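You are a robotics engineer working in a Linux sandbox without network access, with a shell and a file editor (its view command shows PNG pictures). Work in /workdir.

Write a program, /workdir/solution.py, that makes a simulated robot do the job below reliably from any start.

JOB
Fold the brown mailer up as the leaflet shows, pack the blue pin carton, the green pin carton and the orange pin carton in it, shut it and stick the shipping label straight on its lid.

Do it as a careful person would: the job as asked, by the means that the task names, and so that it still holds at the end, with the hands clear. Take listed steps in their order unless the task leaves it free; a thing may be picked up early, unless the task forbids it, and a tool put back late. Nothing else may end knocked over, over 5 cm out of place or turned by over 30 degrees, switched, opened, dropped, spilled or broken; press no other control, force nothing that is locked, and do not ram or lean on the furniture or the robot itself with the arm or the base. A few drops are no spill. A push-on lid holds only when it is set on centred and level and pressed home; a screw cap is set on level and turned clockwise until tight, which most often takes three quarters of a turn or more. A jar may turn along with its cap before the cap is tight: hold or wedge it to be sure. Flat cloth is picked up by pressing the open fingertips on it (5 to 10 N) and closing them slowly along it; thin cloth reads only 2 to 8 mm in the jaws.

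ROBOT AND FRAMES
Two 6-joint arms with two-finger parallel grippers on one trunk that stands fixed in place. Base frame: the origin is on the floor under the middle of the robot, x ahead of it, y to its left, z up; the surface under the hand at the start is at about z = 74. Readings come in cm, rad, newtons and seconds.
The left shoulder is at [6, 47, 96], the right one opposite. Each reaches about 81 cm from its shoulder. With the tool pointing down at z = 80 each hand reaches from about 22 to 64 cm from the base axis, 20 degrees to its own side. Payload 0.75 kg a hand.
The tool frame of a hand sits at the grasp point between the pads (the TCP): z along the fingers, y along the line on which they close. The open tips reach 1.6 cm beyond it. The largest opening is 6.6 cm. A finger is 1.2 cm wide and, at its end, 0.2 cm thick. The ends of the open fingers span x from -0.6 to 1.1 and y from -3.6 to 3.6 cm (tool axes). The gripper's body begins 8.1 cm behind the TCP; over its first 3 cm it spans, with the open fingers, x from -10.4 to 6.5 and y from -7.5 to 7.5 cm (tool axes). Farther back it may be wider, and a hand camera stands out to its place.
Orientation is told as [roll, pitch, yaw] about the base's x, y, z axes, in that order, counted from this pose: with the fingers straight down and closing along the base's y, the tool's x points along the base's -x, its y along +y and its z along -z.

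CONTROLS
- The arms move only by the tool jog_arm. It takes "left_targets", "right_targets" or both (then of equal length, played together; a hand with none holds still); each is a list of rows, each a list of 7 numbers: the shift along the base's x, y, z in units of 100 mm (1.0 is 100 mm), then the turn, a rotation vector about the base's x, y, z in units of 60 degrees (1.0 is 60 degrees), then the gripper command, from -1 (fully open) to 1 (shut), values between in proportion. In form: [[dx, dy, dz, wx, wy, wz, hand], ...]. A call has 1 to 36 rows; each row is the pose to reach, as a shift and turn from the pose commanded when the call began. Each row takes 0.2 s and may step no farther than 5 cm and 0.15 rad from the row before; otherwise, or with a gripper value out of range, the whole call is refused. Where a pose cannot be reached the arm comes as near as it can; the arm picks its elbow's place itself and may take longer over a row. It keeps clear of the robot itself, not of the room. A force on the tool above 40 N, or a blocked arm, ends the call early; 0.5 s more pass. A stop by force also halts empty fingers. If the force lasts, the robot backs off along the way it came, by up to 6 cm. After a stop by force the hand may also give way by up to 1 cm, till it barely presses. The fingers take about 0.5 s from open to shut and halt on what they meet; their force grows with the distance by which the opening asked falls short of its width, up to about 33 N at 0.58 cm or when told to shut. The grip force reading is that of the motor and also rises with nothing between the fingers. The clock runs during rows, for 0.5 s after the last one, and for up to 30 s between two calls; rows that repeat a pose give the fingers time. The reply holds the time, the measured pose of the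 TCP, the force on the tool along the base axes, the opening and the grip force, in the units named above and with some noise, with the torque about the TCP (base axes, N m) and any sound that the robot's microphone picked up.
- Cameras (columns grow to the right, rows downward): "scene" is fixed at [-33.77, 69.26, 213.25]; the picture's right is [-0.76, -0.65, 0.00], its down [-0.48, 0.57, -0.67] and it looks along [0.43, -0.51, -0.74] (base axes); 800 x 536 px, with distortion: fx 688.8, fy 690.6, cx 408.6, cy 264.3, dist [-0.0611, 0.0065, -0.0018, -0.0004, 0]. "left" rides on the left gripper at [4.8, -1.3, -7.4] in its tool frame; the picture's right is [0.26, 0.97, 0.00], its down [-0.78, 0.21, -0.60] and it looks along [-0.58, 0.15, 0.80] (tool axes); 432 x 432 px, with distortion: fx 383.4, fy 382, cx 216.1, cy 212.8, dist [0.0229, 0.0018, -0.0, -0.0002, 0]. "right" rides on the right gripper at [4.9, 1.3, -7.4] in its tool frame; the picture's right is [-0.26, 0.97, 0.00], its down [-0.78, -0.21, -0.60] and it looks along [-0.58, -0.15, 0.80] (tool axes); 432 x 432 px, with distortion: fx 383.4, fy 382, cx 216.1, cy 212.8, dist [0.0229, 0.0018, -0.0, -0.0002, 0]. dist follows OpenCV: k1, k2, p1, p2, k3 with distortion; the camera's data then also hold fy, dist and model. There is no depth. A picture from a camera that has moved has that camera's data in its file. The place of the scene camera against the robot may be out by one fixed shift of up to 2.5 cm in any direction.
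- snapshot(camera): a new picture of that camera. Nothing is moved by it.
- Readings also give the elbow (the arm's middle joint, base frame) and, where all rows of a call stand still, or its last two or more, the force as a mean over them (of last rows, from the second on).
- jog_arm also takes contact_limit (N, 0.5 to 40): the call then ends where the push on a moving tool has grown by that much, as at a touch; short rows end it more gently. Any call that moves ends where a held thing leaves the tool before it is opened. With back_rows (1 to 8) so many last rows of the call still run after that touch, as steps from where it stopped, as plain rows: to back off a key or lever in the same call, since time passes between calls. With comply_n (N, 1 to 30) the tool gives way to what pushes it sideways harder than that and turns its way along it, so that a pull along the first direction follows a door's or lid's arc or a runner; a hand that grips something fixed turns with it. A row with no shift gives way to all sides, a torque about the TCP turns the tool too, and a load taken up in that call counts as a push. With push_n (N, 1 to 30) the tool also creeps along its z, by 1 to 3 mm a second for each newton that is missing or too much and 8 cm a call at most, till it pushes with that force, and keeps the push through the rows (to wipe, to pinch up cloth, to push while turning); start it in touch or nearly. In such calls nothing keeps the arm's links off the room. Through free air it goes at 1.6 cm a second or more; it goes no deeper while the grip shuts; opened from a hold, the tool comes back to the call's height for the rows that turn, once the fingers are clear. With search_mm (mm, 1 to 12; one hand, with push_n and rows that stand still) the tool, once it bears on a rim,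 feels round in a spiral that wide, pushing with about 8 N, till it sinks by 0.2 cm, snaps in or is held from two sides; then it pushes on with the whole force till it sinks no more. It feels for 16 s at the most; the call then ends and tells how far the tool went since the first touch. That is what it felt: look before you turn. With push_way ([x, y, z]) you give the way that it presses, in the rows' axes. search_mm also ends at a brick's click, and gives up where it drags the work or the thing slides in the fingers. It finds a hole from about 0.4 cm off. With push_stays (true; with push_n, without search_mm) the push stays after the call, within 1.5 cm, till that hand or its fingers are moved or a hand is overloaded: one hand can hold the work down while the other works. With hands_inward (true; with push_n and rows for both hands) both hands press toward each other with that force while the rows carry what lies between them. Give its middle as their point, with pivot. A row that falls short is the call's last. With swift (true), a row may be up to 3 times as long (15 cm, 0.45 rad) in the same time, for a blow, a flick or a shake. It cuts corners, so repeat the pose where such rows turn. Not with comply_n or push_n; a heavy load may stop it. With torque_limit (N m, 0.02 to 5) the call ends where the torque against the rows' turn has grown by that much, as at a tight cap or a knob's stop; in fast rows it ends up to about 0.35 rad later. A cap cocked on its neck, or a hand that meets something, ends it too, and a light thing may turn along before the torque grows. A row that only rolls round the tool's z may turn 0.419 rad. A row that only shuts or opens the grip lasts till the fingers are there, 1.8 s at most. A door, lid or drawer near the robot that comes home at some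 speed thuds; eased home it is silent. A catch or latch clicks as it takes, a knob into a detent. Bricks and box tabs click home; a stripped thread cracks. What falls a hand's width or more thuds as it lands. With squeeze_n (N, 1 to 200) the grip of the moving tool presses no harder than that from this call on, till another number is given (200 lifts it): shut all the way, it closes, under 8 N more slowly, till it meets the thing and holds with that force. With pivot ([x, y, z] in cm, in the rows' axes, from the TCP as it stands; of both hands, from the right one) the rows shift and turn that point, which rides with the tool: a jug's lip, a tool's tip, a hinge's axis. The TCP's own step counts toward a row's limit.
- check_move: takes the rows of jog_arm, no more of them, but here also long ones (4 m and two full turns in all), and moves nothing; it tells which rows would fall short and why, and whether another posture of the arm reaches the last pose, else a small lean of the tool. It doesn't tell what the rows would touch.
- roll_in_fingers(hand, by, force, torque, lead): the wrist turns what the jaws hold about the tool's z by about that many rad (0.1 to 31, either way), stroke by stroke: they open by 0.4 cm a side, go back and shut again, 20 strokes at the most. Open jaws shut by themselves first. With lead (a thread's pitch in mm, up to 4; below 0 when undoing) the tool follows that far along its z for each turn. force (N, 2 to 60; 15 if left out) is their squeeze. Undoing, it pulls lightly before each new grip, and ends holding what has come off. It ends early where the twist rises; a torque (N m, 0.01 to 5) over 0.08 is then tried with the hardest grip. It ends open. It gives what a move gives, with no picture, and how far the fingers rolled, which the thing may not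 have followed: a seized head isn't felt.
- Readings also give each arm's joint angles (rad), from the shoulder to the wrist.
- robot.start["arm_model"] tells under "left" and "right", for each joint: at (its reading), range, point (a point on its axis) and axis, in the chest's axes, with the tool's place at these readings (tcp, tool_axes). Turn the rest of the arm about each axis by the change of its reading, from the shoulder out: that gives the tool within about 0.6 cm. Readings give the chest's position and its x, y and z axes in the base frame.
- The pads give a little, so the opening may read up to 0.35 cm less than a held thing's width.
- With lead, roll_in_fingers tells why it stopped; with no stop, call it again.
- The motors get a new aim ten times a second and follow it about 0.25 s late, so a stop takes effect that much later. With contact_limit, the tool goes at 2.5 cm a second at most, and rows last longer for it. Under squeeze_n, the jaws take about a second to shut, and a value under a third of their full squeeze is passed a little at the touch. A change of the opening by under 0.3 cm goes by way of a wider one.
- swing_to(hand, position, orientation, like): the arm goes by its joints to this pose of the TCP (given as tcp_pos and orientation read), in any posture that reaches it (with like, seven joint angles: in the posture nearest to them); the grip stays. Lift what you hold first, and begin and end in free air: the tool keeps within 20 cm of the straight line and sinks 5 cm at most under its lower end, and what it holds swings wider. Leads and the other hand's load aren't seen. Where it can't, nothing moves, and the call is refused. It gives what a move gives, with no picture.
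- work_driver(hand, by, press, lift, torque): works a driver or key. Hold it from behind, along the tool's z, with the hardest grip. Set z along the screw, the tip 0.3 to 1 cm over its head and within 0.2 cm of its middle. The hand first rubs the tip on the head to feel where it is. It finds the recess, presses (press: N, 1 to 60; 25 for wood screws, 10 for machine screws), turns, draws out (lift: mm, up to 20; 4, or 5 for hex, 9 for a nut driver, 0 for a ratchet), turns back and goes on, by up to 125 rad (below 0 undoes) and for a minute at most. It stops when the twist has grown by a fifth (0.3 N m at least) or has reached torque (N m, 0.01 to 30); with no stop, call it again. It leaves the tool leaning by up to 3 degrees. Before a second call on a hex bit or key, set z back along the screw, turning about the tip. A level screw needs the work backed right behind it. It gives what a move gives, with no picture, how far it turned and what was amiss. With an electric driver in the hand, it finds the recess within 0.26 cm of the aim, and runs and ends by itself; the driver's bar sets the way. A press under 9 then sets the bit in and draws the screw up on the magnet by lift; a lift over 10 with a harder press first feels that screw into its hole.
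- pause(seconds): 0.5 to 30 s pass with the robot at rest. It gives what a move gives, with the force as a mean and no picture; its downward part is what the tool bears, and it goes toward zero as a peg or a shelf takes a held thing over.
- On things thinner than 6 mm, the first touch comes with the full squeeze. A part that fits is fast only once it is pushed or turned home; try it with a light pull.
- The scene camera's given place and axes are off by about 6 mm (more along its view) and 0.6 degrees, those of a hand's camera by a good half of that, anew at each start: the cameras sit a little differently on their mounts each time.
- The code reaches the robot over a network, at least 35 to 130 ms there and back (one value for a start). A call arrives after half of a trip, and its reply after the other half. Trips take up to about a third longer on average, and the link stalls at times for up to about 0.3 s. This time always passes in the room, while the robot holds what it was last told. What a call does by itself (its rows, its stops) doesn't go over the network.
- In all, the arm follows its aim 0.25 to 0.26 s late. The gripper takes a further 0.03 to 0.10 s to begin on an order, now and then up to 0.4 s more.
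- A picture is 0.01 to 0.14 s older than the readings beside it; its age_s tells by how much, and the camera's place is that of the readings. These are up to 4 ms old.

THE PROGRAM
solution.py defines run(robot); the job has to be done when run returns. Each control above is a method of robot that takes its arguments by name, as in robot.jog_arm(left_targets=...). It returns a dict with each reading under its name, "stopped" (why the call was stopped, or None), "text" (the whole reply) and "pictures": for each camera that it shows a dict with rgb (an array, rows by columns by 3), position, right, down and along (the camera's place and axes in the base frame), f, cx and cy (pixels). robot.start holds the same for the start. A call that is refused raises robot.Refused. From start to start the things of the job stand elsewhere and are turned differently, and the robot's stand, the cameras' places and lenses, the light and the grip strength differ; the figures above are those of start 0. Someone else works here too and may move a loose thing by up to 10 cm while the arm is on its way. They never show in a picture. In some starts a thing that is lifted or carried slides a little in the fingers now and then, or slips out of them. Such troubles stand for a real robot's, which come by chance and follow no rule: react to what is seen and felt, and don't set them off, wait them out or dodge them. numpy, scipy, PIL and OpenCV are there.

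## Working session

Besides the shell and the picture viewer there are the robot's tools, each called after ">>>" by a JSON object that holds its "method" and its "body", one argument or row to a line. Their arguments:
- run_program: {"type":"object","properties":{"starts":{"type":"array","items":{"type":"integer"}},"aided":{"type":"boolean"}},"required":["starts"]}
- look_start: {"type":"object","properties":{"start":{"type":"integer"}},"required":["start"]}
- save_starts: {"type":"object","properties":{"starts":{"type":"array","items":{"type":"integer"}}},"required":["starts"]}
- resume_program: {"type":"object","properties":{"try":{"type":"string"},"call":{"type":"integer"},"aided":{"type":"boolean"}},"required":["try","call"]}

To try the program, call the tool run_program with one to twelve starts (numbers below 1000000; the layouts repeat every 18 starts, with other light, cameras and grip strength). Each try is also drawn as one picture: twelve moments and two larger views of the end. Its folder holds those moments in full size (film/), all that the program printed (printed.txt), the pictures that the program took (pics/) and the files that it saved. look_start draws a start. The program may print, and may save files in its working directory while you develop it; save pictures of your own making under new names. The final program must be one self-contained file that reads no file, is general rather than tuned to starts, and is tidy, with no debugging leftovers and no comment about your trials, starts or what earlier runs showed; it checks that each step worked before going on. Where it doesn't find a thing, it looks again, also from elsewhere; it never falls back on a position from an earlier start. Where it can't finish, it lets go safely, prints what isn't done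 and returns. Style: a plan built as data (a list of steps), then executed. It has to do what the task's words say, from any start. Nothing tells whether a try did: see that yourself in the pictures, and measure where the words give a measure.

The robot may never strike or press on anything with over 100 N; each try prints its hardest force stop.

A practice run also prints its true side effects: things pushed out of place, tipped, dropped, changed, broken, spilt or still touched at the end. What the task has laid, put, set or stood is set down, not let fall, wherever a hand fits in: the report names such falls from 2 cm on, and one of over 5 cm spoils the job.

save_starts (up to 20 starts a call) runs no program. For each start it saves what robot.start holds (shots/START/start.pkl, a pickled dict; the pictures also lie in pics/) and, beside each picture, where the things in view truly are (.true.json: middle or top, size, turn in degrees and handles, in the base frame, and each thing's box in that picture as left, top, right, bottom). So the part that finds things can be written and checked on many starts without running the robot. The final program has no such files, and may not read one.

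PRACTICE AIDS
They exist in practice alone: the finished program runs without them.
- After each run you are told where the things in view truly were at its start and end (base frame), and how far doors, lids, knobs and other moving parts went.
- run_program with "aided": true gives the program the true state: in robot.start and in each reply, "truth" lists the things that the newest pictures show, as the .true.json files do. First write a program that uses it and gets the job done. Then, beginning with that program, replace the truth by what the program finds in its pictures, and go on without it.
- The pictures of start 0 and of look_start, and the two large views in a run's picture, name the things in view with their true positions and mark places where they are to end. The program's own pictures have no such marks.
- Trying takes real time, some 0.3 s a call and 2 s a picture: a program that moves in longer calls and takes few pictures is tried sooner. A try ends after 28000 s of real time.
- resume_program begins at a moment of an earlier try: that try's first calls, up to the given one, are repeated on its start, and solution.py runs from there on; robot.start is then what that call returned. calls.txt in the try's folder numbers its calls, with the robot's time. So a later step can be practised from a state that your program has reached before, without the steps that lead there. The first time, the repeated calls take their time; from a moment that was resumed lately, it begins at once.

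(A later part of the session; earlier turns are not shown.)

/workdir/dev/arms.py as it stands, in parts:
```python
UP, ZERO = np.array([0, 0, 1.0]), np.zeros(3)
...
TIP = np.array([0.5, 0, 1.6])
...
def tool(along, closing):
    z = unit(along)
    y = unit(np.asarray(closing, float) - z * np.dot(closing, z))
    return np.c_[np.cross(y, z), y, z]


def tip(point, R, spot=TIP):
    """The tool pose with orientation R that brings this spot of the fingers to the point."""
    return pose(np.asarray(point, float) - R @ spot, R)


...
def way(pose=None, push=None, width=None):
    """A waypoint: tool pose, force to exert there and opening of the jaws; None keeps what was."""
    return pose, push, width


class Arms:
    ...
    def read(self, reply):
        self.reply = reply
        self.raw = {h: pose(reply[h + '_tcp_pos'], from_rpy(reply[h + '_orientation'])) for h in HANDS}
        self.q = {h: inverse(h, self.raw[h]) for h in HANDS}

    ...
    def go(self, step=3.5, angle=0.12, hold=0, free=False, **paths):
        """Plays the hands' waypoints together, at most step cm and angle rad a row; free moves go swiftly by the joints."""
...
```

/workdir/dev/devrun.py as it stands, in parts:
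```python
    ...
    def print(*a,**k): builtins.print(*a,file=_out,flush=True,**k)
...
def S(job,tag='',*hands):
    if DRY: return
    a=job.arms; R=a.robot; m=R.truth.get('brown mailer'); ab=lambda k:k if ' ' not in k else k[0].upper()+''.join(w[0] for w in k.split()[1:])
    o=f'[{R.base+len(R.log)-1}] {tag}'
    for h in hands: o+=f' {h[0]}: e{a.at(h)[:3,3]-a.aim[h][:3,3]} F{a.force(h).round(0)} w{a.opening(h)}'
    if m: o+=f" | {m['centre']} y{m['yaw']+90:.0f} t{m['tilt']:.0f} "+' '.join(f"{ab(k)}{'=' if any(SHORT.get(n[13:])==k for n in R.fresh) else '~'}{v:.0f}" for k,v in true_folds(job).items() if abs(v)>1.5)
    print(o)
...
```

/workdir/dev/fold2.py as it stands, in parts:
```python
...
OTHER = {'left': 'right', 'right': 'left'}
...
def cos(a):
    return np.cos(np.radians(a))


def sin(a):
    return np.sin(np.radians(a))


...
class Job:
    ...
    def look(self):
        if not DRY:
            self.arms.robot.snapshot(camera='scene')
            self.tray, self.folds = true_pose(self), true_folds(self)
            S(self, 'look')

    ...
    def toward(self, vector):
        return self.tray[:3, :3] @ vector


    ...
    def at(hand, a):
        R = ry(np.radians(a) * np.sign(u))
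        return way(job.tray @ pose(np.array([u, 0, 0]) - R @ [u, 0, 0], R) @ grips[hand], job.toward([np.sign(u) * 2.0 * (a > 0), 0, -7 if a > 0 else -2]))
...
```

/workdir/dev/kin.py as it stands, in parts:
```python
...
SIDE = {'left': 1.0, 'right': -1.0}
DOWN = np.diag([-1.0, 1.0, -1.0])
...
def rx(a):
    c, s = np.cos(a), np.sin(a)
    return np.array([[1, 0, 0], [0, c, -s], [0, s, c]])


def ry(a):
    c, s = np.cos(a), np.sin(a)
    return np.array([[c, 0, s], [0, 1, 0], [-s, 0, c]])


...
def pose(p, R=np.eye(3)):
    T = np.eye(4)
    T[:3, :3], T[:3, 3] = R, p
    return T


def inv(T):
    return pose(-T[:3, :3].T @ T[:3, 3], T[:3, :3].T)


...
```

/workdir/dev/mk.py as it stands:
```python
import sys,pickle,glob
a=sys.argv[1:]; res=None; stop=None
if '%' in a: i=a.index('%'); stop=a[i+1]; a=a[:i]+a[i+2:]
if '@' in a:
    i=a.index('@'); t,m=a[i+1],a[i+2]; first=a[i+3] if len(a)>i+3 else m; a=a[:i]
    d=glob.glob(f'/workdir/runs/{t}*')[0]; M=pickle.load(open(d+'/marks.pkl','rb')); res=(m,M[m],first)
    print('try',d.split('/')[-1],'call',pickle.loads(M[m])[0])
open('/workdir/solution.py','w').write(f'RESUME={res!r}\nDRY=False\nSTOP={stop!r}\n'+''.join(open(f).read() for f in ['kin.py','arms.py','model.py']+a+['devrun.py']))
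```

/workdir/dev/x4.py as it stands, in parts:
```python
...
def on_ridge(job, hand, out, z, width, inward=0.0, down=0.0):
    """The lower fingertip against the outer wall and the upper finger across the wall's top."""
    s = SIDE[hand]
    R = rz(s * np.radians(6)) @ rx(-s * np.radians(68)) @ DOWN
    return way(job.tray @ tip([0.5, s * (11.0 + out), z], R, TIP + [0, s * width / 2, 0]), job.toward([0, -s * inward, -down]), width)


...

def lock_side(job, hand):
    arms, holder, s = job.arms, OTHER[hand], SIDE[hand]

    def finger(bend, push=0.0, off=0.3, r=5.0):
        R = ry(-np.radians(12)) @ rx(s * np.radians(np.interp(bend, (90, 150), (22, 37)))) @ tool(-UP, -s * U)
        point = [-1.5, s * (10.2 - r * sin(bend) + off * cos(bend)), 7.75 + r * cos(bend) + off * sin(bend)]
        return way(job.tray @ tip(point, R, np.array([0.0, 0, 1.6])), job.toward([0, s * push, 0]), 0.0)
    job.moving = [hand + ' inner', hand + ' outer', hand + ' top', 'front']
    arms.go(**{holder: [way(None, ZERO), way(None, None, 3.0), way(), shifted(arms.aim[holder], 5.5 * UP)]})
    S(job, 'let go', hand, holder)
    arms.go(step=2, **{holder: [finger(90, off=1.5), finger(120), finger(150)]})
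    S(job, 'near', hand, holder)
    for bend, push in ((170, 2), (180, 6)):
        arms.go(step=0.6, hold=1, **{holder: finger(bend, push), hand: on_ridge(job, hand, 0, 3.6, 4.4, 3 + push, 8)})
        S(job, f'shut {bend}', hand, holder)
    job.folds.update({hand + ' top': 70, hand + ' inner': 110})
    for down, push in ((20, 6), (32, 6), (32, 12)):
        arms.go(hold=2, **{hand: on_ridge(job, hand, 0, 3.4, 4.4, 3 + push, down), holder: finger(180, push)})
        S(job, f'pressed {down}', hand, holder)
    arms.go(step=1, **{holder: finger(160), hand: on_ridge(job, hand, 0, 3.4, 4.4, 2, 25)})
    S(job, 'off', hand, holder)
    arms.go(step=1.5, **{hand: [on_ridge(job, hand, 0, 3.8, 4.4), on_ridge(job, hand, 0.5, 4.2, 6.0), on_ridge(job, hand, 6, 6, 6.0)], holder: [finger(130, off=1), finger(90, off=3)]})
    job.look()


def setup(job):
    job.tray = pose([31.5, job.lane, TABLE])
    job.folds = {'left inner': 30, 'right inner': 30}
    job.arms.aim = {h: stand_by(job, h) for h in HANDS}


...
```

>>> {"method": "resume_program", "body": {
  "try": "033_start7",
  "call": 53,
  "aided": true
}}

```text
start 7: the program ran to its end; ended at 119 s after 13 calls; force stops 1, the hardest at 40 N; side effects: mailer front is still touched; mailer left front ear is still touched; mailer right inner is still touched; picture: runs/048_start7/film.png
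truly, at the start (base frame, cm): brown mailer middle [34.5, -1.0, 74.1], turned -88.0 degrees; blue pin carton middle [51.0, 28.6, 74.8], turned -180.0 degrees; brown mailer inside top [34.9, -1.0, 74.3], turned -88.0 degrees; green pin carton middle [52.8, 21.8, 74.8], turned -9.0 degrees; orange pin carton middle [55.2, 35.8, 74.8], turned -17.0 degrees; shipping label middle [43.1, -52.7, 81.5], turned -108.0 degrees; brown mailer right outer wall middle [35.1, -15.5, 74.1], turned to -0.0 degrees (shut 90.0, open 0.0); brown mailer left inner wall middle [33.7, 21.4, 74.1], turned to 0.0 degrees (shut 90.0, open 0.0); brown mailer right front ear middle [25.8, -14.4, 74.1], turned to -0.0 degrees (shut 90.0, open 0.0); brown mailer left wall top middle [33.8, 17.5, 74.1], turned to 0.0 degrees (shut 90.0, open 0.0); brown mailer right wall top middle [35.2, -19.5, 74.1], turned to 0.0 degrees (shut 90.0, open 0.0); brown mailer front wall middle [25.2, -1.4, 74.1], turned to -0.0 degrees (shut 90.0, open 0.0); brown mailer right back ear middle [44.2, -13.7, 74.1], turned to 0.0 degrees (shut 90.0, open 0.0); brown mailer left outer wall middle [34.0, 13.5, 74.1], turned to -0.0 degrees (shut 90.0, open 0.0); brown mailer back wall middle [43.8, -0.7, 74.1], turned to -0.0 degrees (shut 90.0, open 0.0); brown mailer left back ear middle [43.2, 12.3, 74.1], turned to 0.0 degrees (shut 90.0, open 0.0)
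truly, at the end (base frame, cm): brown mailer middle [54.5, -0.8, 74.9], turned -124.0 degrees; blue pin carton middle [34.3, 48.1, 74.8], turned -90.0 degrees; green pin carton middle [26.4, 47.9, 74.8], turned 90.0 degrees; orange pin carton middle [42.4, 48.6, 74.8], turned -91.0 degrees; shipping label middle [43.1, -52.7, 81.5], turned -108.0 degrees; brown mailer right inner wall middle [43.2, -17.5, 77.5], turned to 65.6 degrees (shut 90.0, open 0.0); brown mailer right outer wall middle [46.4, -12.8, 74.3], turned to -0.9 degrees (shut 90.0, open 0.0); brown mailer left front ear middle [55.1, 14.4, 77.8], turned to 0.5 degrees (shut 90.0, open 0.0); brown mailer front wall middle [47.7, 3.7, 77.5], turned to 46.2 degrees (shut 90.0, open 0.0); brown mailer right back ear middle [53.2, -15.7, 77.7], turned to -18.8 degrees (shut 90.0, open 0.0); brown mailer left outer wall middle [62.7, 11.2, 75.3], turned to -0.4 degrees (shut 90.0, open 0.0); brown mailer right front ear middle [40.5, -7.1, 77.0], turned to 1.2 degrees (shut 90.0, open 0.0); brown mailer left wall top middle [64.9, 14.4, 75.5], turned to 0.6 degrees (shut 90.0, open 0.0); brown mailer right lid wing middle [54.5, -16.3, 86.8], turned to 0.1 degrees (shut 90.0, open 0.0); brown mailer back wall middle [59.9, -4.6, 78.4], turned to 76.0 degrees (shut 90.0, open 0.0); brown mailer left back ear middle [67.7, 5.6, 78.5], turned to -19.0 degrees (shut 90.0, open 0.0)
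truly, parts that move: brown mailer right outer wall turns from 90 (shut) to 0 (open) degrees: -0 at the start, -5 to 5.8 on the way, -0.9 at the end; brown mailer left inner wall turns from 90 (shut) to 0 (open) degrees: 0 at the start, -0.1 to 65.4 on the way, 29.3 at the end; brown mailer right front ear turns from 90 (shut) to 0 (open) degrees: -0 at the start, -0 to 1.3 on the way, 1.2 at the end; brown mailer left wall top turns from 90 (shut) to 0 (open) degrees: 0 at the start, -0.6 to 11.4 on the way, 0.6 at the end; brown mailer right wall top turns from 90 (shut) to 0 (open) degrees: 0 at the start, -0.4 to 6.1 on the way, 4 at the end; brown mailer front wall turns from 90 (shut) to 0 (open) degrees: -0 at the start, -0 to 94.7 on the way, 46.2 at the end; brown mailer right back ear turns from 90 (shut) to 0 (open) degrees: 0 at the start, -58.6 to 0 on the way, -18.8 at the end; brown mailer left outer wall turns from 90 (shut) to 0 (open) degrees: -0 at the start, -3.6 to 5.2 on the way, -0.4 at the end
```

```bash
cd /workdir; cat $(ls -d runs/* | tail -1)/out.txt | cut -c1-240
```

```text
== take_front call 53 t 95.6
[55] tilted r: e[0.23 0.16 0.77] F[-3. -3. 11.] w0.23 | [33.1, 2.0, 78.9] y1 t45 back=87 Li~29 Lbe~-29 Ro=-5 Ri=66 Rbe=-13
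[56] pinched l: e[-0.03 -0.08 -0.1 ] F[-0.  0.  2.] w0.21 r: e[0.25 0.16 0.77] F[1. 0. 9.] w0.23 | [32.7, 2.0, 78.4] y2 t44 back~87 Li~29 Lbe~-29 Ro=-5 Ri=65 Rbe=-11
[57] down l: e[-0.04 -0.28  0.09] F[-3.  3.  3.] w0.27 r: e[ 0.03  0.06 -0.03] F[2. 1. 1.] w0.21 | [42.0, 3.0, 74.3] y-1 t1 front=69 back~87 Li~29 Lbe~-29 Rt=2 Ri=61 Rbe=-19
[58] over l: e[ 0.29 -0.51  0.54] F[-1.  1.  9.] w0.25 r: e[ 0.04 -0.1  -0.1 ] F[6. 3. 7.] w0.23 | [42.0, 3.0, 74.1] y-1 t0 front=95 back=78 Li~29 Lbe~-29 Ri=60 Rbe=-19
== crease_front call 58 t 108.7
[59] tip l: e[ 0.28  0.66 -0.5 ] F[-2.  1.  2.] w3.99 r: e[ 0.08 -0.11 -0.12] F[2. 0. 6.] w0.36 | [45.3, 3.0, 74.9] y-10 t3 front=68 back=78 Li~29 Lbe~-29 Ro=2 Rt=2 Ri=61 Rbe=-19
[60] press 140 l: e[ 0.43  1.13 -0.89] F[-2. -1.  2.] w3.04 r: e[ 0.09 -0.1  -0.12] F[1. 1. 7.] w0.42 | [46.3, 2.9, 74.2] y-13 t0 front=66 back=78 Li~29 Lbe~-29 Ri=61 Rbe=-19
[61] look | [46.3, 2.9, 74.2] y-13 t0 front=66 back=78 Li~29 Lbe~-29 Ri=61 Rbe=-19
[62] press 152 l: e[-0.28  1.09 -1.83] F[-6.  3.  3.] w3.07 r: e[ 0.2  -0.14 -0.1 ] F[1. 1. 9.] w0.67 | [50.3, 1.8, 74.2] y-25 t0 front=57 back=77 Li~29 Lbe~-29 Ri=65 Rbe=-19
[63] look | [50.4, 1.8, 74.2] y-25 t0 front=57 back~77 Li~29 Lbe~-29 Ri=65 Rbe=-19
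[64] press 159 l: e[-1.11  0.91 -2.14] F[-11.   8.   9.] w3.09 r: e[ 0.88 -0.92 -0.1 ] F[3. 0. 6.] w0.86 | [52.9, 0.3, 74.5] y-31 t2 front=49 back~77 Li~29 Lbe~-29 Rt=2 Ri=65 Rbe=-19
[65] look | [52.9, 0.3, 74.5] y-31 t2 front=49 back~77 Li~29 Lbe~-29 Rt=2 Ri=65 Rbe=-19
   ! 66 ['stopped in row 5 (left hand): the force on the tool passed its limit at 40 N (the readings are from after the stop); the commanded pose is now the measured one']
Traceback (most recent call last):
  File "solution.py", line 1186, in run
    p[0](job,*p[1:])
    ~~~~^^^^^^^^^^^^
  File "solution.py", line 960, in crease_front
    arms.go(step=1, hold=1, left=finger(a, 42, 3.0, force=np.interp(a, (130, 148), (4, 14))))
    ~~~~~~~^^^^^^^^^^^^^^^^^^^^^^^^^^^^^^^^^^^^^^^^^^^^^^^^^^^^^^^^^^^^^^^^^^^^^^^^^^^^^^^^^^
  File "solution.py", line 211, in go
    self.send({h: commands[h][first:first + 36] for h in HANDS}, free)
    ~~~~~~~~~^^^^^^^^^^^^^^^^^^^^^^^^^^^^^^^^^^^^^^^^^^^^^^^^^^^^^^^^^
  File "solution.py", line 251, in send
    raise Trouble(f'the arms were stopped: {stop}')
<run_path>.Trouble: the arms were stopped: stopped in row 5 (left hand): the force on the tool passed its limit at 40 N (the readings are from after the stop); the commanded pose is now the measured one
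```

```bash
cd /workdir/dev; cp x4.py x4_cf.py; python3 - <<'E'
s=open('x4.py').read()
def cut(s,a,b,new):
    i=s.index(a); j=s.index(b); return s[:i]+new+s[j:]
s=cut(s,"def lock_side(job, hand)","def setup(job)",'''def lock_side(job, hand):
    arms, holder, s = job.arms, OTHER[hand], SIDE[hand]

    def astride(v, z, u=-5.7, push=0.0, lean=33):
        R = rx(s * np.radians(lean)) @ tool(-UP, -s * U)
        return way(job.tray @ tip([u, s * v, z], R, np.array([0, s * 1.5, 1.6])), job.toward([0, s * push, 0]), 3.0)
    job.moving = [hand + ' inner', hand + ' outer', hand + ' top', 'front']
    arms.go(hold=1, **{holder: [way(None, ZERO), way(None, None, 3.0)]})
    S(job, 'let go', hand, holder)
    arms.go(step=2, **{holder: [astride(-6, 6.3, -7.2, lean=15), astride(4, 6.3, -7.2), astride(7, 5.8, -6.9)]})
    S(job, 'near', hand, holder)
    arms.go(**{hand: on_ridge(job, hand, 0, 3.6, 4.4, 5, 12)})
    for v, u, push in ((8.5, -6.2, 0), (9.3, -5.7, 2), (9.95, -5.5, 5)):
        arms.go(step=0.6, hold=1, **{holder: astride(v, 5.2, u, push)})
        S(job, f'shut {v}', hand, holder)
    for down, push in ((20, 5), (32, 5), (32, 11)):
        arms.go(hold=2, **{hand: on_ridge(job, hand, 0, 3.4, 4.4, 3 + push, down), holder: astride(9.95, 5.2, -5.5, push)})
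        S(job, f'pressed {down}', hand, holder)
    arms.go(step=0.7, **{holder: [astride(9.6, 5.2, -6.3), astride(7, 5.5, -7)], hand: on_ridge(job, hand, 0, 3.4, 4.4, 2, 25)})
    S(job, 'off', hand, holder)
    arms.go(step=1.5, **{hand: [on_ridge(job, hand, 0, 3.8, 4.4), on_ridge(job, hand, 0.5, 4.2, 6.0), on_ridge(job, hand, 6, 6, 6.0)], holder: astride(4, 9, -7)})
    job.look()


''')
open('x4.py','w').write(s)
E
python3 mk.py fold2.py x1.py x4.py @ 045 lock_side_right
```

```text
try 045_start7 call 118
```

>>> {"method": "resume_program", "body": {
  "try": "045_start7",
  "call": 118,
  "aided": true
}}

```text
start 7: the program ran to its end; ended at 229 s after 12 calls; force stops 0; side effects: none; picture: runs/049_start7/film.png
truly, at the start (base frame, cm): brown mailer middle [34.5, -1.0, 74.1], turned -88.0 degrees; blue pin carton middle [51.0, 28.6, 74.8], turned -180.0 degrees; brown mailer inside top [34.9, -1.0, 74.3], turned -88.0 degrees; green pin carton middle [52.8, 21.8, 74.8], turned -9.0 degrees; orange pin carton middle [55.2, 35.8, 74.8], turned -17.0 degrees; shipping label middle [43.1, -52.7, 81.5], turned -108.0 degrees; brown mailer right outer wall middle [35.1, -15.5, 74.1], turned to -0.0 degrees (shut 90.0, open 0.0); brown mailer left inner wall middle [33.7, 21.4, 74.1], turned to 0.0 degrees (shut 90.0, open 0.0); brown mailer right front ear middle [25.8, -14.4, 74.1], turned to -0.0 degrees (shut 90.0, open 0.0); brown mailer left wall top middle [33.8, 17.5, 74.1], turned to 0.0 degrees (shut 90.0, open 0.0); brown mailer right wall top middle [35.2, -19.5, 74.1], turned to 0.0 degrees (shut 90.0, open 0.0); brown mailer front wall middle [25.2, -1.4, 74.1], turned to -0.0 degrees (shut 90.0, open 0.0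); brown mailer right back ear middle [44.2, -13.7, 74.1], turned to 0.0 degrees (shut 90.0, open 0.0); brown mailer left outer wall middle [34.0, 13.5, 74.1], turned to -0.0 degrees (shut 90.0, open 0.0); brown mailer back wall middle [43.8, -0.7, 74.1], turned to -0.0 degrees (shut 90.0, open 0.0); brown mailer left back ear middle [43.2, 12.3, 74.1], turned to 0.0 degrees (shut 90.0, open 0.0)
truly, at the end (base frame, cm): brown mailer middle [45.2, 4.5, 74.1], turned -98.0 degrees; blue pin carton middle [34.3, 48.1, 74.8], turned -90.0 degrees; brown mailer inside top [45.6, 4.4, 74.3], turned -98.0 degrees; green pin carton middle [26.4, 47.9, 74.8], turned 90.0 degrees; orange pin carton middle [42.4, 48.6, 74.8], turned -91.0 degrees; shipping label middle [43.1, -52.7, 81.5], turned -108.0 degrees; brown mailer right wall top middle [42.9, -10.7, 80.2], turned to 36.5 degrees (shut 90.0, open 0.0); brown mailer right inner wall middle [43.4, -7.4, 81.8], turned to 70.8 degrees (shut 90.0, open 0.0); brown mailer right front ear middle [37.8, -5.5, 78.4], turned to 79.1 degrees (shut 90.0, open 0.0); brown mailer right outer wall middle [43.3, -8.5, 77.0], turned to 51.3 degrees (shut 90.0, open 0.0); brown mailer front wall middle [37.4, 5.6, 77.0], turned to 51.9 degrees (shut 90.0, open 0.0); brown mailer right lid wing middle [49.7, -8.7, 86.9], turned to -1.4 degrees (shut 90.0, open 0.0); brown mailer right back ear middle [46.9, -6.6, 77.8], turned to 83.8 degrees (shut 90.0, open 0.0); brown mailer lid middle [51.5, 3.6, 86.9], turned to 0.7 degrees (shut 90.0, open 0.0); brown mailer back wall middle [51.0, 3.6, 77.8], turned to 86.4 degrees (shut 90.0, open 0.0); brown mailer tuck flap middle [51.9, 3.5, 95.7], turned to 0.2 degrees (shut 90.0, open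 0.0)
truly, parts that move: brown mailer right outer wall turns from 90 (shut) to 0 (open) degrees: -0 at the start, -0 to 90.2 on the way, 51.3 at the end; brown mailer left inner wall turns from 90 (shut) to 0 (open) degrees: 0 at the start, 0 to 0 on the way, 0 at the end; brown mailer right front ear turns from 90 (shut) to 0 (open) degrees: -0 at the start, -0 to 89.8 on the way, 79.1 at the end; brown mailer left wall top turns from 90 (shut) to 0 (open) degrees: 0 at the start, 0 to 0 on the way, 0 at the end; brown mailer right wall top turns from 90 (shut) to 0 (open) degrees: 0 at the start, 0 to 70.6 on the way, 36.5 at the end; brown mailer front wall turns from 90 (shut) to 0 (open) degrees: -0 at the start, -0 to 91.2 on the way, 51.9 at the end; brown mailer right back ear turns from 90 (shut) to 0 (open) degrees: 0 at the start, 0 to 89.8 on the way, 83.8 at the end; brown mailer left outer wall turns from 90 (shut) to 0 (open) degrees: -0 at the start, -0 to 0.7 on the way, 0.4 at the end
```

```bash
cd /workdir; cat $(ls -d runs/* | tail -1)/out.txt | cut -c1-240
```

```text
== lock_side_right call 118 t 208.9
[119] let go r: e[-0.24  0.09 -0.55] F[ 2. -4. 20.] w4.81 l: e[0.08 0.   0.03] F[-1.  2. -2.] w3.02 | [42.4, 3.5, 74.2] y1 t1 front=84 back=90 Li~29 Lbe~-17 Ro=88 Rt=69 Ri=79 Rfe=89 Rbe=89
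[120] near r: e[-0.26  0.1  -0.56] F[ 3. -4. 21.] w4.79 l: e[-0.19  0.16  0.13] F[-4.  5.  1.] w3.02 | [42.3, 3.5, 74.3] y1 t1 front=84 back=90 Li~29 Lbe~-17 Ro=88 Rt=71 Ri=78 Rfe=89 Rbe=89
[122] shut 8.5 r: e[-0.31  0.08 -0.67] F[ 2. -1.  6.] w4.66 l: e[-0.11  0.11 -0.03] F[-4.  7.  1.] w3.02 | [42.4, 3.6, 74.5] y1 t2 front=82 back=90 Li~29 Lbe~-17 Ro=89 Rt=64 Ri=93 Rfe=89 Rbe=89
[123] shut 9.3 r: e[-0.34 -0.04 -0.73] F[ 2. -4.  7.] w4.54 l: e[-0.56  0.   -0.12] F[-6.  7.  1.] w3.09 | [42.3, 3.5, 75.2] y1 t6 front=82 back=90 Li~29 Lbe~-17 Ro=90 Rt=65 Ri=106 Rfe=89 Rbe=90
[124] shut 9.95 r: e[-0.25 -0.21 -0.96] F[ 2. -2.  2.] w4.41 l: e[-0.71 -0.37  0.09] F[-4.  8.  1.] w3.09 | [41.9, 3.5, 76.8] y4 t14 front=82 back=90 Li~29 Lbe~-17 Ro=90 Rt=63 Ri=117 Rfe=90 Rbe=90
[125] pressed 20 r: e[-0.49 -0.02 -1.16] F[-1. -7. 14.] w4.54 l: e[-0.7  -0.41  0.07] F[-5.  8.  2.] w3.07 | [41.9, 3.5, 77.0] y4 t15 front=82 back=90 Li~29 Lbe~-17 Ro=90 Rt=66 Ri=114 Rfe=90 Rbe=90
[126] pressed 32 r: e[-0.77  0.07 -1.47] F[ 4.  0. 20.] w4.77 l: e[-0.72 -0.51  0.18] F[-5.  6.  0.] w3.07 | [41.9, 3.5, 77.1] y4 t16 front=82 back=90 Li~29 Lbe~-17 Ro=90 Rt=69 Ri=111 Rfe=90 Rbe=90
[127] pressed 32 r: e[-0.8   0.07 -1.5 ] F[ 5. -8. 17.] w4.72 l: e[-0.75 -0.56  0.21] F[-4. 10.  1.] w3.09 | [41.9, 3.5, 77.2] y4 t16 front=82 back=90 Li~29 Lbe~-17 Ro=90 Rt=69 Ri=111 Rfe=90 Rbe=90
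[128] off r: e[-0.84  0.09 -1.42] F[-1.  1. 11.] w4.75 l: e[ 0.36 -0.33  0.6 ] F[ 5. -8.  1.] w3.02 | [41.8, 3.6, 76.8] y4 t14 front=82 back=90 Li~29 Lbe~-17 Ro=88 Rt=68 Ri=70 Rfe=89 Rbe=89
[130] look | [45.2, 4.5, 74.1] y-8 t0 front=52 back=86 Li~29 Lbe~-17 Ro=51 Rt=36 Ri=71 Rfe=79 Rbe=84
== end call 130 t 228.6
```

```bash
cd /workdir/dev; cat > x5.py <<'E'


def drag(job, hand):
    arms, s = job.arms, SIDE[hand]

    def jaws(width, depth, down=0.0, roll=0.0):
        R = rx(s * np.radians(roll)) @ ry(-np.radians(25)) @ DOWN
        return way(job.tray @ tip([-0.3, s * 10.6, 7.5 - depth + 1.7], R, TIP + [0, s * 0.45, -1.8]), -down * UP, width)
    arms.go(step=1, hold=2, **{hand: [jaws(2.2, 3), jaws(0, 3)]})
    S(job, 'shut', hand)
    for depth, down, roll in ((3, 20, 0), (3.2, 30, 0), (3.6, 34, 0), (4.2, 34, 0), (4.8, 34, 0)):
        arms.go(step=0.2, hold=2, **{hand: jaws(0, depth, down, roll)})
        print(arms.reply[hand + '_grip_force'], (inv(job.tray) @ arms.at(hand))[:3, 3])
        S(job, f'drag {depth} {down}', hand)
    arms.go(hold=1, **{hand: jaws(0, 4.2)})
    S(job, 'eased', hand)
    arms.go(hold=1, **{hand: jaws(3.5, 4.2)})
    S(job, 'open', hand)


PLAN = [(drag, 'right')]
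E
python3 mk.py fold2.py x1.py x4.py x5.py @ 047 close_side_right drag_right
```

```text
try 047_start7 call 122
```

>>> {"method": "resume_program", "body": {
  "try": "047_start7",
  "call": 122,
  "aided": true
}}

```text
start 7: the program ran to its end; ended at 230 s after 8 calls; force stops 0; side effects: mailer front is still touched; mailer right inner is still touched; picture: runs/050_start7/film.png
truly, at the start (base frame, cm): brown mailer middle [34.5, -1.0, 74.1], turned -88.0 degrees; blue pin carton middle [51.0, 28.6, 74.8], turned -180.0 degrees; brown mailer inside top [34.9, -1.0, 74.3], turned -88.0 degrees; green pin carton middle [52.8, 21.8, 74.8], turned -9.0 degrees; orange pin carton middle [55.2, 35.8, 74.8], turned -17.0 degrees; shipping label middle [43.1, -52.7, 81.5], turned -108.0 degrees; brown mailer right outer wall middle [35.1, -15.5, 74.1], turned to -0.0 degrees (shut 90.0, open 0.0); brown mailer left inner wall middle [33.7, 21.4, 74.1], turned to 0.0 degrees (shut 90.0, open 0.0); brown mailer right front ear middle [25.8, -14.4, 74.1], turned to -0.0 degrees (shut 90.0, open 0.0); brown mailer left wall top middle [33.8, 17.5, 74.1], turned to 0.0 degrees (shut 90.0, open 0.0); brown mailer right wall top middle [35.2, -19.5, 74.1], turned to 0.0 degrees (shut 90.0, open 0.0); brown mailer front wall middle [25.2, -1.4, 74.1], turned to -0.0 degrees (shut 90.0, open 0.0); brown mailer right back ear middle [44.2, -13.7, 74.1], turned to 0.0 degrees (shut 90.0, open 0.0); brown mailer left outer wall middle [34.0, 13.5, 74.1], turned to -0.0 degrees (shut 90.0, open 0.0); brown mailer back wall middle [43.8, -0.7, 74.1], turned to -0.0 degrees (shut 90.0, open 0.0); brown mailer left back ear middle [43.2,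 12.3, 74.1], turned to 0.0 degrees (shut 90.0, open 0.0)
truly, at the end (base frame, cm): brown mailer middle [42.4, 3.7, 74.1], turned -88.0 degrees; blue pin carton middle [34.3, 48.1, 74.8], turned -90.0 degrees; brown mailer inside top [42.8, 3.7, 74.3], turned -88.0 degrees; green pin carton middle [26.4, 47.9, 74.8], turned 90.0 degrees; orange pin carton middle [42.4, 48.6, 74.8], turned -91.0 degrees; shipping label middle [43.1, -52.7, 81.5], turned -108.0 degrees; brown mailer right inner wall middle [42.7, -5.5, 78.5], turned to 103.9 degrees (shut 90.0, open 0.0); brown mailer right outer wall middle [42.7, -7.2, 77.8], turned to 88.9 degrees (shut 90.0, open 0.0); brown mailer right front ear middle [39.6, -6.9, 77.6], turned to 89.5 degrees (shut 90.0, open 0.0); brown mailer right wall top middle [42.7, -7.0, 81.7], turned to 56.3 degrees (shut 90.0, open 0.0); brown mailer right back ear middle [45.9, -6.8, 77.7], turned to 89.4 degrees (shut 90.0, open 0.0); brown mailer left front ear middle [36.4, 16.5, 77.7], turned to 0.1 degrees (shut 90.0, open 0.0); brown mailer front wall middle [36.8, 3.5, 77.8], turned to 91.2 degrees (shut 90.0, open 0.0); brown mailer right lid wing middle [48.5, -8.6, 86.9], turned to -1.4 degrees (shut 90.0, open 0.0); brown mailer left outer wall middle [42.0, 18.2, 74.2], turned to 0.5 degrees (shut 90.0, open 0.0); brown mailer back wall middle [48.1, 3.8, 77.8], turned to 89.3 degrees (shut 90.0, open 0.0)
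truly, parts that move: brown mailer right outer wall turns from 90 (shut) to 0 (open) degrees: -0 at the start, -0 to 90.4 on the way, 88.9 at the end; brown mailer left inner wall turns from 90 (shut) to 0 (open) degrees: 0 at the start, 0 to 0 on the way, 0 at the end; brown mailer right front ear turns from 90 (shut) to 0 (open) degrees: -0 at the start, -0 to 90 on the way, 89.5 at the end; brown mailer left wall top turns from 90 (shut) to 0 (open) degrees: 0 at the start, 0 to 0 on the way, 0 at the end; brown mailer right wall top turns from 90 (shut) to 0 (open) degrees: 0 at the start, 0 to 79.6 on the way, 56.3 at the end; brown mailer front wall turns from 90 (shut) to 0 (open) degrees: -0 at the start, -0 to 91.5 on the way, 91.2 at the end; brown mailer right back ear turns from 90 (shut) to 0 (open) degrees: 0 at the start, 0 to 90 on the way, 89.4 at the end; brown mailer left outer wall turns from 90 (shut) to 0 (open) degrees: -0 at the start, -0 to 0.7 on the way, 0.5 at the end
```

```bash
cd /workdir; cat $(ls -d runs/* | tail -1)/out.txt | cut -c1-240
```

```text
== drag_right call 122 t 216.7
[123] shut r: e[-0.21  0.02 -0.07] F[-4. -6.  2.] w0.82 | [42.5, 3.7, 74.1] y2 t0 front=91 back=89 Li~29 Lbe~-17 Ro=90 Rt=60 Ri=120 Rfe=90 Rbe=90
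20.3 [  0.06 -10.18   6.18]
[124] drag 3 20 r: e[-0.17 -0.03 -0.05] F[-0. -0. 21.] w0.82 | [42.5, 3.7, 74.1] y2 t0 front=91 back=89 Li~29 Lbe~-17 Ro=90 Rt=60 Ri=119 Rfe=90 Rbe=90
20.2 [  0.09 -10.27   5.92]
[125] drag 3.2 30 r: e[-0.14 -0.12 -0.11] F[-2. -0. 30.] w0.84 | [42.5, 3.7, 74.1] y2 t0 front=91 back=89 Li~29 Lbe~-17 Ro=90 Rt=67 Ri=113 Rfe=90 Rbe=90
19.7 [  0.11 -10.25   5.1 ]
[126] drag 3.6 34 r: e[-0.12 -0.11 -0.53] F[-1.  1. 29.] w0.84 | [42.5, 3.7, 74.1] y2 t0 front=91 back=89 Li~29 Lbe~-17 Ro=90 Rt=68 Ri=112 Rfe=90 Rbe=90
20.1 [  0.14 -10.25   4.56]
[127] drag 4.2 34 r: e[-0.09 -0.11 -0.47] F[-1. -0. 29.] w0.84 | [42.5, 3.7, 74.1] y2 t0 front=91 back=89 Li~29 Lbe~-17 Ro=90 Rt=68 Ri=112 Rfe=90 Rbe=90
20.4 [  0.16 -10.26   4.2 ]
[128] drag 4.8 34 r: e[-0.07 -0.11 -0.23] F[-2. -2. 34.] w0.84 | [42.5, 3.7, 74.1] y2 t0 front=91 back=89 Li~29 Lbe~-17 Ro=90 Rt=68 Ri=112 Rfe=90 Rbe=90
[129] eased r: e[-0.37 -0.08 -0.84] F[ 2.  4. -1.] w0.84 | [42.4, 3.7, 74.2] y2 t0 front=91 back=89 Li~29 Lbe~-17 Ro=90 Rt=68 Ri=112 Rfe=90 Rbe=90
[130] open r: e[-0.22  0.08 -0.16] F[-1.  1. -2.] w3.57 | [42.4, 3.7, 74.1] y2 t0 front=91 back=89 Li~29 Lbe~-17 Ro=89 Rt=56 Ri=104 Rfe=90 Rbe=89
== end call 130 t 229.7
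```

```bash
cd /workdir/dev; cat > x5.py <<'E'


def drag(job, hand):
    arms, s = job.arms, SIDE[hand]

    def jaws(lean, depth, down=0.0, width=0.0):
        R = rx(-s * np.radians(lean)) @ ry(-np.radians(25)) @ DOWN
        apart = max(width, 0.9 * cos(lean) + depth * sin(lean))
        return way(job.tray @ tip([0.5, s * 10.9, 7.6 - depth], R, TIP + [0, s * apart / 2, 0]), job.toward([0, -s * 0.25 * lean, -down]), width)
    arms.go(step=1, hold=2, **{hand: [jaws(20, 2.6, 0, 2.6), jaws(20, 2.6)]})
    S(job, 'shut', hand)
    for lean, depth, down in ((20, 2.7, 14), (20, 2.9, 24), (14, 3.1, 26), (8, 3.3, 28), (4, 3.5, 30), (1, 3.7, 32), (-2, 4.0, 32)):
        arms.go(step=0.2, angle=0.04, hold=1, **{hand: jaws(lean, depth, down)})
        S(job, f'drag {lean} {down}', hand)
    arms.go(hold=1, **{hand: jaws(0, 4.0)})
    S(job, 'eased', hand)
    arms.go(hold=1, **{hand: jaws(0, 4.0, 0, 3.5)})
    S(job, 'open', hand)


PLAN = [(drag, 'right')]
E
python3 mk.py fold2.py x1.py x4.py x5.py @ 047 close_side_right drag_right
```

```text
try 047_start7 call 122
```

>>> {"method": "resume_program", "body": {
  "try": "047_start7",
  "call": 122,
  "aided": true
}}

```text
start 7: the program ran to its end; ended at 231 s after 10 calls; force stops 0; side effects: mailer front is still touched; mailer right inner is still touched; picture: runs/051_start7/film.png
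truly, at the start (base frame, cm): brown mailer middle [34.5, -1.0, 74.1], turned -88.0 degrees; blue pin carton middle [51.0, 28.6, 74.8], turned -180.0 degrees; brown mailer inside top [34.9, -1.0, 74.3], turned -88.0 degrees; green pin carton middle [52.8, 21.8, 74.8], turned -9.0 degrees; orange pin carton middle [55.2, 35.8, 74.8], turned -17.0 degrees; shipping label middle [43.1, -52.7, 81.5], turned -108.0 degrees; brown mailer right outer wall middle [35.1, -15.5, 74.1], turned to -0.0 degrees (shut 90.0, open 0.0); brown mailer left inner wall middle [33.7, 21.4, 74.1], turned to 0.0 degrees (shut 90.0, open 0.0); brown mailer right front ear middle [25.8, -14.4, 74.1], turned to -0.0 degrees (shut 90.0, open 0.0); brown mailer left wall top middle [33.8, 17.5, 74.1], turned to 0.0 degrees (shut 90.0, open 0.0); brown mailer right wall top middle [35.2, -19.5, 74.1], turned to 0.0 degrees (shut 90.0, open 0.0); brown mailer front wall middle [25.2, -1.4, 74.1], turned to -0.0 degrees (shut 90.0, open 0.0); brown mailer right back ear middle [44.2, -13.7, 74.1], turned to 0.0 degrees (shut 90.0, open 0.0); brown mailer left outer wall middle [34.0, 13.5, 74.1], turned to -0.0 degrees (shut 90.0, open 0.0); brown mailer back wall middle [43.8, -0.7, 74.1], turned to -0.0 degrees (shut 90.0, open 0.0); brown mailer left back ear middle [43.2, 12.3, 74.1], turned to 0.0 degrees (shut 90.0, open 0.0)
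truly, at the end (base frame, cm): brown mailer middle [42.6, 3.7, 74.1], turned -87.0 degrees; blue pin carton middle [34.3, 48.1, 74.8], turned -90.0 degrees; brown mailer inside top [43.0, 3.8, 74.3], turned -87.0 degrees; green pin carton middle [26.4, 47.9, 74.8], turned 90.0 degrees; orange pin carton middle [42.4, 48.6, 74.8], turned -91.0 degrees; shipping label middle [43.1, -52.7, 81.5], turned -108.0 degrees; brown mailer right inner wall middle [42.9, -4.9, 78.9], turned to 96.6 degrees (shut 90.0, open 0.0); brown mailer right outer wall middle [43.1, -7.2, 77.8], turned to 87.8 degrees (shut 90.0, open 0.0); brown mailer right wall top middle [43.0, -7.1, 81.7], turned to 52.6 degrees (shut 90.0, open 0.0); brown mailer right front ear middle [40.0, -6.9, 77.6], turned to 89.4 degrees (shut 90.0, open 0.0); brown mailer right back ear middle [46.2, -6.6, 77.7], turned to 89.3 degrees (shut 90.0, open 0.0); brown mailer left front ear middle [36.4, 16.5, 77.7], turned to 0.1 degrees (shut 90.0, open 0.0); brown mailer front wall middle [37.0, 3.5, 77.8], turned to 91.2 degrees (shut 90.0, open 0.0); brown mailer right lid wing middle [48.9, -8.4, 86.9], turned to -1.4 degrees (shut 90.0, open 0.0); brown mailer left outer wall middle [41.9, 18.2, 74.2], turned to 0.4 degrees (shut 90.0, open 0.0); brown mailer back wall middle [48.2, 4.0, 77.8], turned to 89.3 degrees (shut 90.0, open 0.0)
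truly, parts that move: brown mailer right outer wall turns from 90 (shut) to 0 (open) degrees: -0 at the start, -0 to 90 on the way, 87.8 at the end; brown mailer left inner wall turns from 90 (shut) to 0 (open) degrees: 0 at the start, 0 to 0 on the way, 0 at the end; brown mailer right front ear turns from 90 (shut) to 0 (open) degrees: -0 at the start, -0 to 89.6 on the way, 89.4 at the end; brown mailer left wall top turns from 90 (shut) to 0 (open) degrees: 0 at the start, 0 to 0 on the way, 0 at the end; brown mailer right wall top turns from 90 (shut) to 0 (open) degrees: 0 at the start, 0 to 79.6 on the way, 52.6 at the end; brown mailer front wall turns from 90 (shut) to 0 (open) degrees: -0 at the start, -0 to 91.5 on the way, 91.2 at the end; brown mailer right back ear turns from 90 (shut) to 0 (open) degrees: 0 at the start, 0 to 89.6 on the way, 89.3 at the end; brown mailer left outer wall turns from 90 (shut) to 0 (open) degrees: -0 at the start, -0 to 0.7 on the way, 0.4 at the end
```

```bash
cd /workdir; cat $(ls -d runs/* | tail -1)/out.txt | cut -c1-240
```

```text
== drag_right call 122 t 216.7
[123] shut r: e[-0.57  0.22 -0.8 ] F[ 3.  3. -1.] w1.57 | [42.6, 3.7, 74.2] y3 t0 front=91 back=89 Li~29 Lbe~-17 Ro=90 Rt=51 Ri=119 Rfe=90 Rbe=90
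[124] drag 20 14 r: e[-0.55  0.16 -0.69] F[ 2. -1. 14.] w1.6 | [42.5, 3.7, 74.1] y3 t0 front=91 back=89 Li~29 Lbe~-17 Ro=90 Rt=50 Ri=120 Rfe=90 Rbe=90
[125] drag 20 24 r: e[-0.52  0.11 -0.51] F[-1. -6. 22.] w1.6 | [42.5, 3.7, 74.1] y3 t0 front=91 back=89 Li~29 Lbe~-17 Ro=90 Rt=51 Ri=120 Rfe=90 Rbe=90
[126] drag 14 26 r: e[-0.52  0.08 -0.33] F[-5. -8. 29.] w1.3 | [42.5, 3.7, 74.1] y3 t0 front=91 back=89 Li~29 Lbe~-17 Ro=90 Rt=67 Ri=110 Rfe=90 Rbe=90
[127] drag 8 28 r: e[-0.52  0.07 -0.26] F[-5. -7. 29.] w1.01 | [42.6, 3.7, 74.1] y3 t0 front=91 back=89 Li~29 Lbe~-17 Ro=90 Rt=69 Ri=111 Rfe=90 Rbe=90
[128] drag 4 30 r: e[-0.51  0.11 -0.31] F[-5. -5. 29.] w0.9 | [42.6, 3.7, 74.1] y3 t0 front=91 back=89 Li~29 Lbe~-17 Ro=90 Rt=69 Ri=111 Rfe=90 Rbe=90
[129] drag 1 32 r: e[-0.49  0.16 -0.38] F[-4. -4. 29.] w0.84 | [42.6, 3.7, 74.1] y3 t0 front=91 back=89 Li~29 Lbe~-17 Ro=90 Rt=69 Ri=111 Rfe=90 Rbe=90
[130] drag -2 32 r: e[-0.5   0.23 -0.3 ] F[-4. -4. 30.] w0.84 | [42.6, 3.7, 74.1] y3 t0 front=91 back=89 Li~29 Lbe~-17 Ro=90 Rt=69 Ri=111 Rfe=90 Rbe=90
[131] eased r: e[-0.55  0.29 -0.37] F[-2.  1.  0.] w0.84 | [42.6, 3.7, 74.1] y3 t0 front=91 back=89 Li~29 Lbe~-17 Ro=90 Rt=68 Ri=112 Rfe=90 Rbe=90
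[132] open r: e[ 0.03 -0.05 -0.  ] F[-3. -4.  2.] w3.55 | [42.6, 3.7, 74.1] y3 t0 front=91 back=89 Li~29 Lbe~-17 Ro=88 Rt=53 Ri=97 Rfe=89 Rbe=89
== end call 132 t 230.8
```

```bash
cd /workdir/dev; python3 - <<'E'
s=open('x5.py').read()
s=s.replace("    arms.go(step=1, hold=2, **{hand: [jaws(20, 2.6, 0, 2.6), jaws(20, 2.6)]})","""    foot, R = np.array([-5.65, 0, 0.15]), ry(np.radians(-6))
    arms.go(left=job.tray @ pose(foot - R @ foot, R) @ inv(job.tray) @ arms.aim['left'])
    S(job, 'front', 'left')
    arms.go(step=1, hold=2, **{hand: [jaws(12, 2.8, 0, 2.6), jaws(12, 2.8)]})""").replace("((20, 2.7, 14), (20, 2.9, 24), (14, 3.1, 26), (8, 3.3, 28), (4, 3.5, 30), (1, 3.7, 32), (-2, 4.0, 32))","((12, 2.9, 22), (8, 3.1, 28), (4, 3.5, 30), (1, 3.7, 32), (-2, 4.0, 32))")
open('x5.py','w').write(s)
E
python3 mk.py fold2.py x1.py x4.py x5.py @ 047 close_side_right drag_right
```

```text
try 047_start7 call 122
```

>>> {"method": "resume_program", "body": {
  "try": "047_start7",
  "call": 122,
  "aided": true
}}

```text
start 7: the program ran to its end; ended at 229 s after 9 calls; force stops 0; side effects: mailer front is still touched; picture: runs/052_start7/film.png
truly, at the start (base frame, cm): brown mailer middle [34.5, -1.0, 74.1], turned -88.0 degrees; blue pin carton middle [51.0, 28.6, 74.8], turned -180.0 degrees; brown mailer inside top [34.9, -1.0, 74.3], turned -88.0 degrees; green pin carton middle [52.8, 21.8, 74.8], turned -9.0 degrees; orange pin carton middle [55.2, 35.8, 74.8], turned -17.0 degrees; shipping label middle [43.1, -52.7, 81.5], turned -108.0 degrees; brown mailer right outer wall middle [35.1, -15.5, 74.1], turned to -0.0 degrees (shut 90.0, open 0.0); brown mailer left inner wall middle [33.7, 21.4, 74.1], turned to 0.0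 degrees (shut 90.0, open 0.0); brown mailer right front ear middle [25.8, -14.4, 74.1], turned to -0.0 degrees (shut 90.0, open 0.0); brown mailer left wall top middle [33.8, 17.5, 74.1], turned to 0.0 degrees (shut 90.0, open 0.0); brown mailer right wall top middle [35.2, -19.5, 74.1], turned to 0.0 degrees (shut 90.0, open 0.0); brown mailer front wall middle [25.2, -1.4, 74.1], turned to -0.0 degrees (shut 90.0, open 0.0); brown mailer right back ear middle [44.2, -13.7, 74.1], turned to 0.0 degrees (shut 90.0, open 0.0); brown mailer left outer wall middle [34.0, 13.5, 74.1], turned to -0.0 degrees (shut 90.0, open 0.0); brown mailer back wall middle [43.8, -0.7, 74.1], turned to -0.0 degrees (shut 90.0, open 0.0); brown mailer left back ear middle [43.2, 12.3, 74.1], turned to 0.0 degrees (shut 90.0, open 0.0)
truly, at the end (base frame, cm): brown mailer middle [42.7, 3.8, 74.2], turned -87.0 degrees; blue pin carton middle [34.3, 48.1, 74.8], turned -90.0 degrees; brown mailer inside top [43.1, 3.8, 74.3], turned -87.0 degrees; green pin carton middle [26.4, 47.9, 74.8], turned 90.0 degrees; orange pin carton middle [42.4, 48.6, 74.8], turned -91.0 degrees; shipping label middle [43.1, -52.7, 81.5], turned -108.0 degrees; brown mailer right inner wall middle [43.3, -6.4, 78.0], turned to 100.5 degrees (shut 90.0, open 0.0); brown mailer right outer wall middle [43.3, -7.1, 77.8], turned to 89.7 degrees (shut 90.0, open 0.0); brown mailer right wall top middle [43.3, -6.7, 81.5], turned to 78.9 degrees (shut 90.0, open 0.0); brown mailer right front ear middle [39.9, -6.9, 77.9], turned to 89.5 degrees (shut 90.0, open 0.0); brown mailer right back ear middle [46.5, -6.6, 77.7], turned to 89.5 degrees (shut 90.0, open 0.0); brown mailer left front ear middle [36.0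, 16.4, 77.6], turned to 0.1 degrees (shut 90.0, open 0.0); brown mailer front wall middle [36.8, 3.4, 77.8], turned to 85.4 degrees (shut 90.0, open 0.0); brown mailer right lid wing middle [49.2, -8.3, 86.9], turned to -1.4 degrees (shut 90.0, open 0.0); brown mailer left outer wall middle [41.9, 18.2, 74.2], turned to 0.5 degrees (shut 90.0, open 0.0); brown mailer back wall middle [48.4, 4.1, 77.8], turned to 89.1 degrees (shut 90.0, open 0.0)
truly, parts that move: brown mailer right outer wall turns from 90 (shut) to 0 (open) degrees: -0 at the start, -0 to 90.2 on the way, 89.7 at the end; brown mailer left inner wall turns from 90 (shut) to 0 (open) degrees: 0 at the start, 0 to 0 on the way, 0 at the end; brown mailer right front ear turns from 90 (shut) to 0 (open) degrees: -0 at the start, -0 to 89.8 on the way, 89.5 at the end; brown mailer left wall top turns from 90 (shut) to 0 (open) degrees: 0 at the start, 0 to 0 on the way, 0 at the end; brown mailer right wall top turns from 90 (shut) to 0 (open) degrees: 0 at the start, 0 to 80.1 on the way, 78.9 at the end; brown mailer front wall turns from 90 (shut) to 0 (open) degrees: -0 at the start, -0 to 91.5 on the way, 85.4 at the end; brown mailer right back ear turns from 90 (shut) to 0 (open) degrees: 0 at the start, 0 to 89.8 on the way, 89.5 at the end; brown mailer left outer wall turns from 90 (shut) to 0 (open) degrees: -0 at the start, -0 to 0.7 on the way, 0.5 at the end
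```

```bash
cd /workdir; cat $(ls -d runs/* | tail -1)/out.txt | cut -c1-240
```

```text
== drag_right call 122 t 216.7
[123] front l: e[ 0.01  0.38 -0.24] F[ 2. -0. 17.] w0.21 | [42.4, 3.6, 74.1] y2 t0 front=86 back=89 Li~29 Lbe~-17 Ro=89 Rt=56 Ri=106 Rfe=89 Rbe=89
[124] shut r: e[-0.2   0.18 -0.41] F[ 4.  4. -1.] w1.18 | [42.7, 3.8, 74.2] y3 t0 front=86 back=89 Li~29 Lbe~-17 Ro=90 Rt=60 Ri=118 Rfe=90 Rbe=90
[125] drag 12 22 r: e[-0.16  0.08 -0.31] F[ 4.  3. 20.] w1.2 | [42.7, 3.8, 74.1] y3 t0 front=86 back=89 Li~29 Lbe~-17 Ro=90 Rt=59 Ri=118 Rfe=90 Rbe=90
[126] drag 8 28 r: e[-0.15  0.08 -0.15] F[-2. -4. 28.] w1.01 | [42.7, 3.8, 74.1] y3 t0 front=86 back=89 Li~29 Lbe~-17 Ro=90 Rt=66 Ri=114 Rfe=90 Rbe=90
[127] drag 4 30 r: e[-0.16  0.07 -0.07] F[-3. -4. 30.] w0.92 | [42.7, 3.8, 74.1] y3 t0 front=85 back=89 Li~29 Lbe~-17 Ro=90 Rt=76 Ri=105 Rfe=90 Rbe=90
[128] drag 1 32 r: e[-0.2   0.15 -0.17] F[-2. -3. 30.] w0.86 | [42.7, 3.8, 74.1] y3 t0 front=85 back=89 Li~29 Lbe~-17 Ro=90 Rt=78 Ri=102 Rfe=90 Rbe=90
   ! 129 ['heard: click, click']
[129] drag -2 32 r: e[-0.21  0.23 -0.11] F[-3. -3. 29.] w0.86 | [42.7, 3.8, 74.1] y3 t0 front=85 back=89 Li~29 Lbe~-17 Ro=90 Rt=80 Ri=100 Rfe=90 Rbe=90
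[130] eased r: e[-0.27  0.25 -0.16] F[-0.  2.  1.] w0.86 | [42.7, 3.8, 74.1] y3 t0 front=85 back=89 Li~29 Lbe~-17 Ro=90 Rt=80 Ri=100 Rfe=90 Rbe=90
[131] open r: e[ 0.1  -0.05 -0.14] F[-3. -5.  0.] w3.46 | [42.7, 3.8, 74.2] y3 t0 front=85 back=89 Li~29 Lbe~-17 Ro=90 Rt=79 Ri=100 Rfe=90 Rbe=90
== end call 131 t 228.9
```

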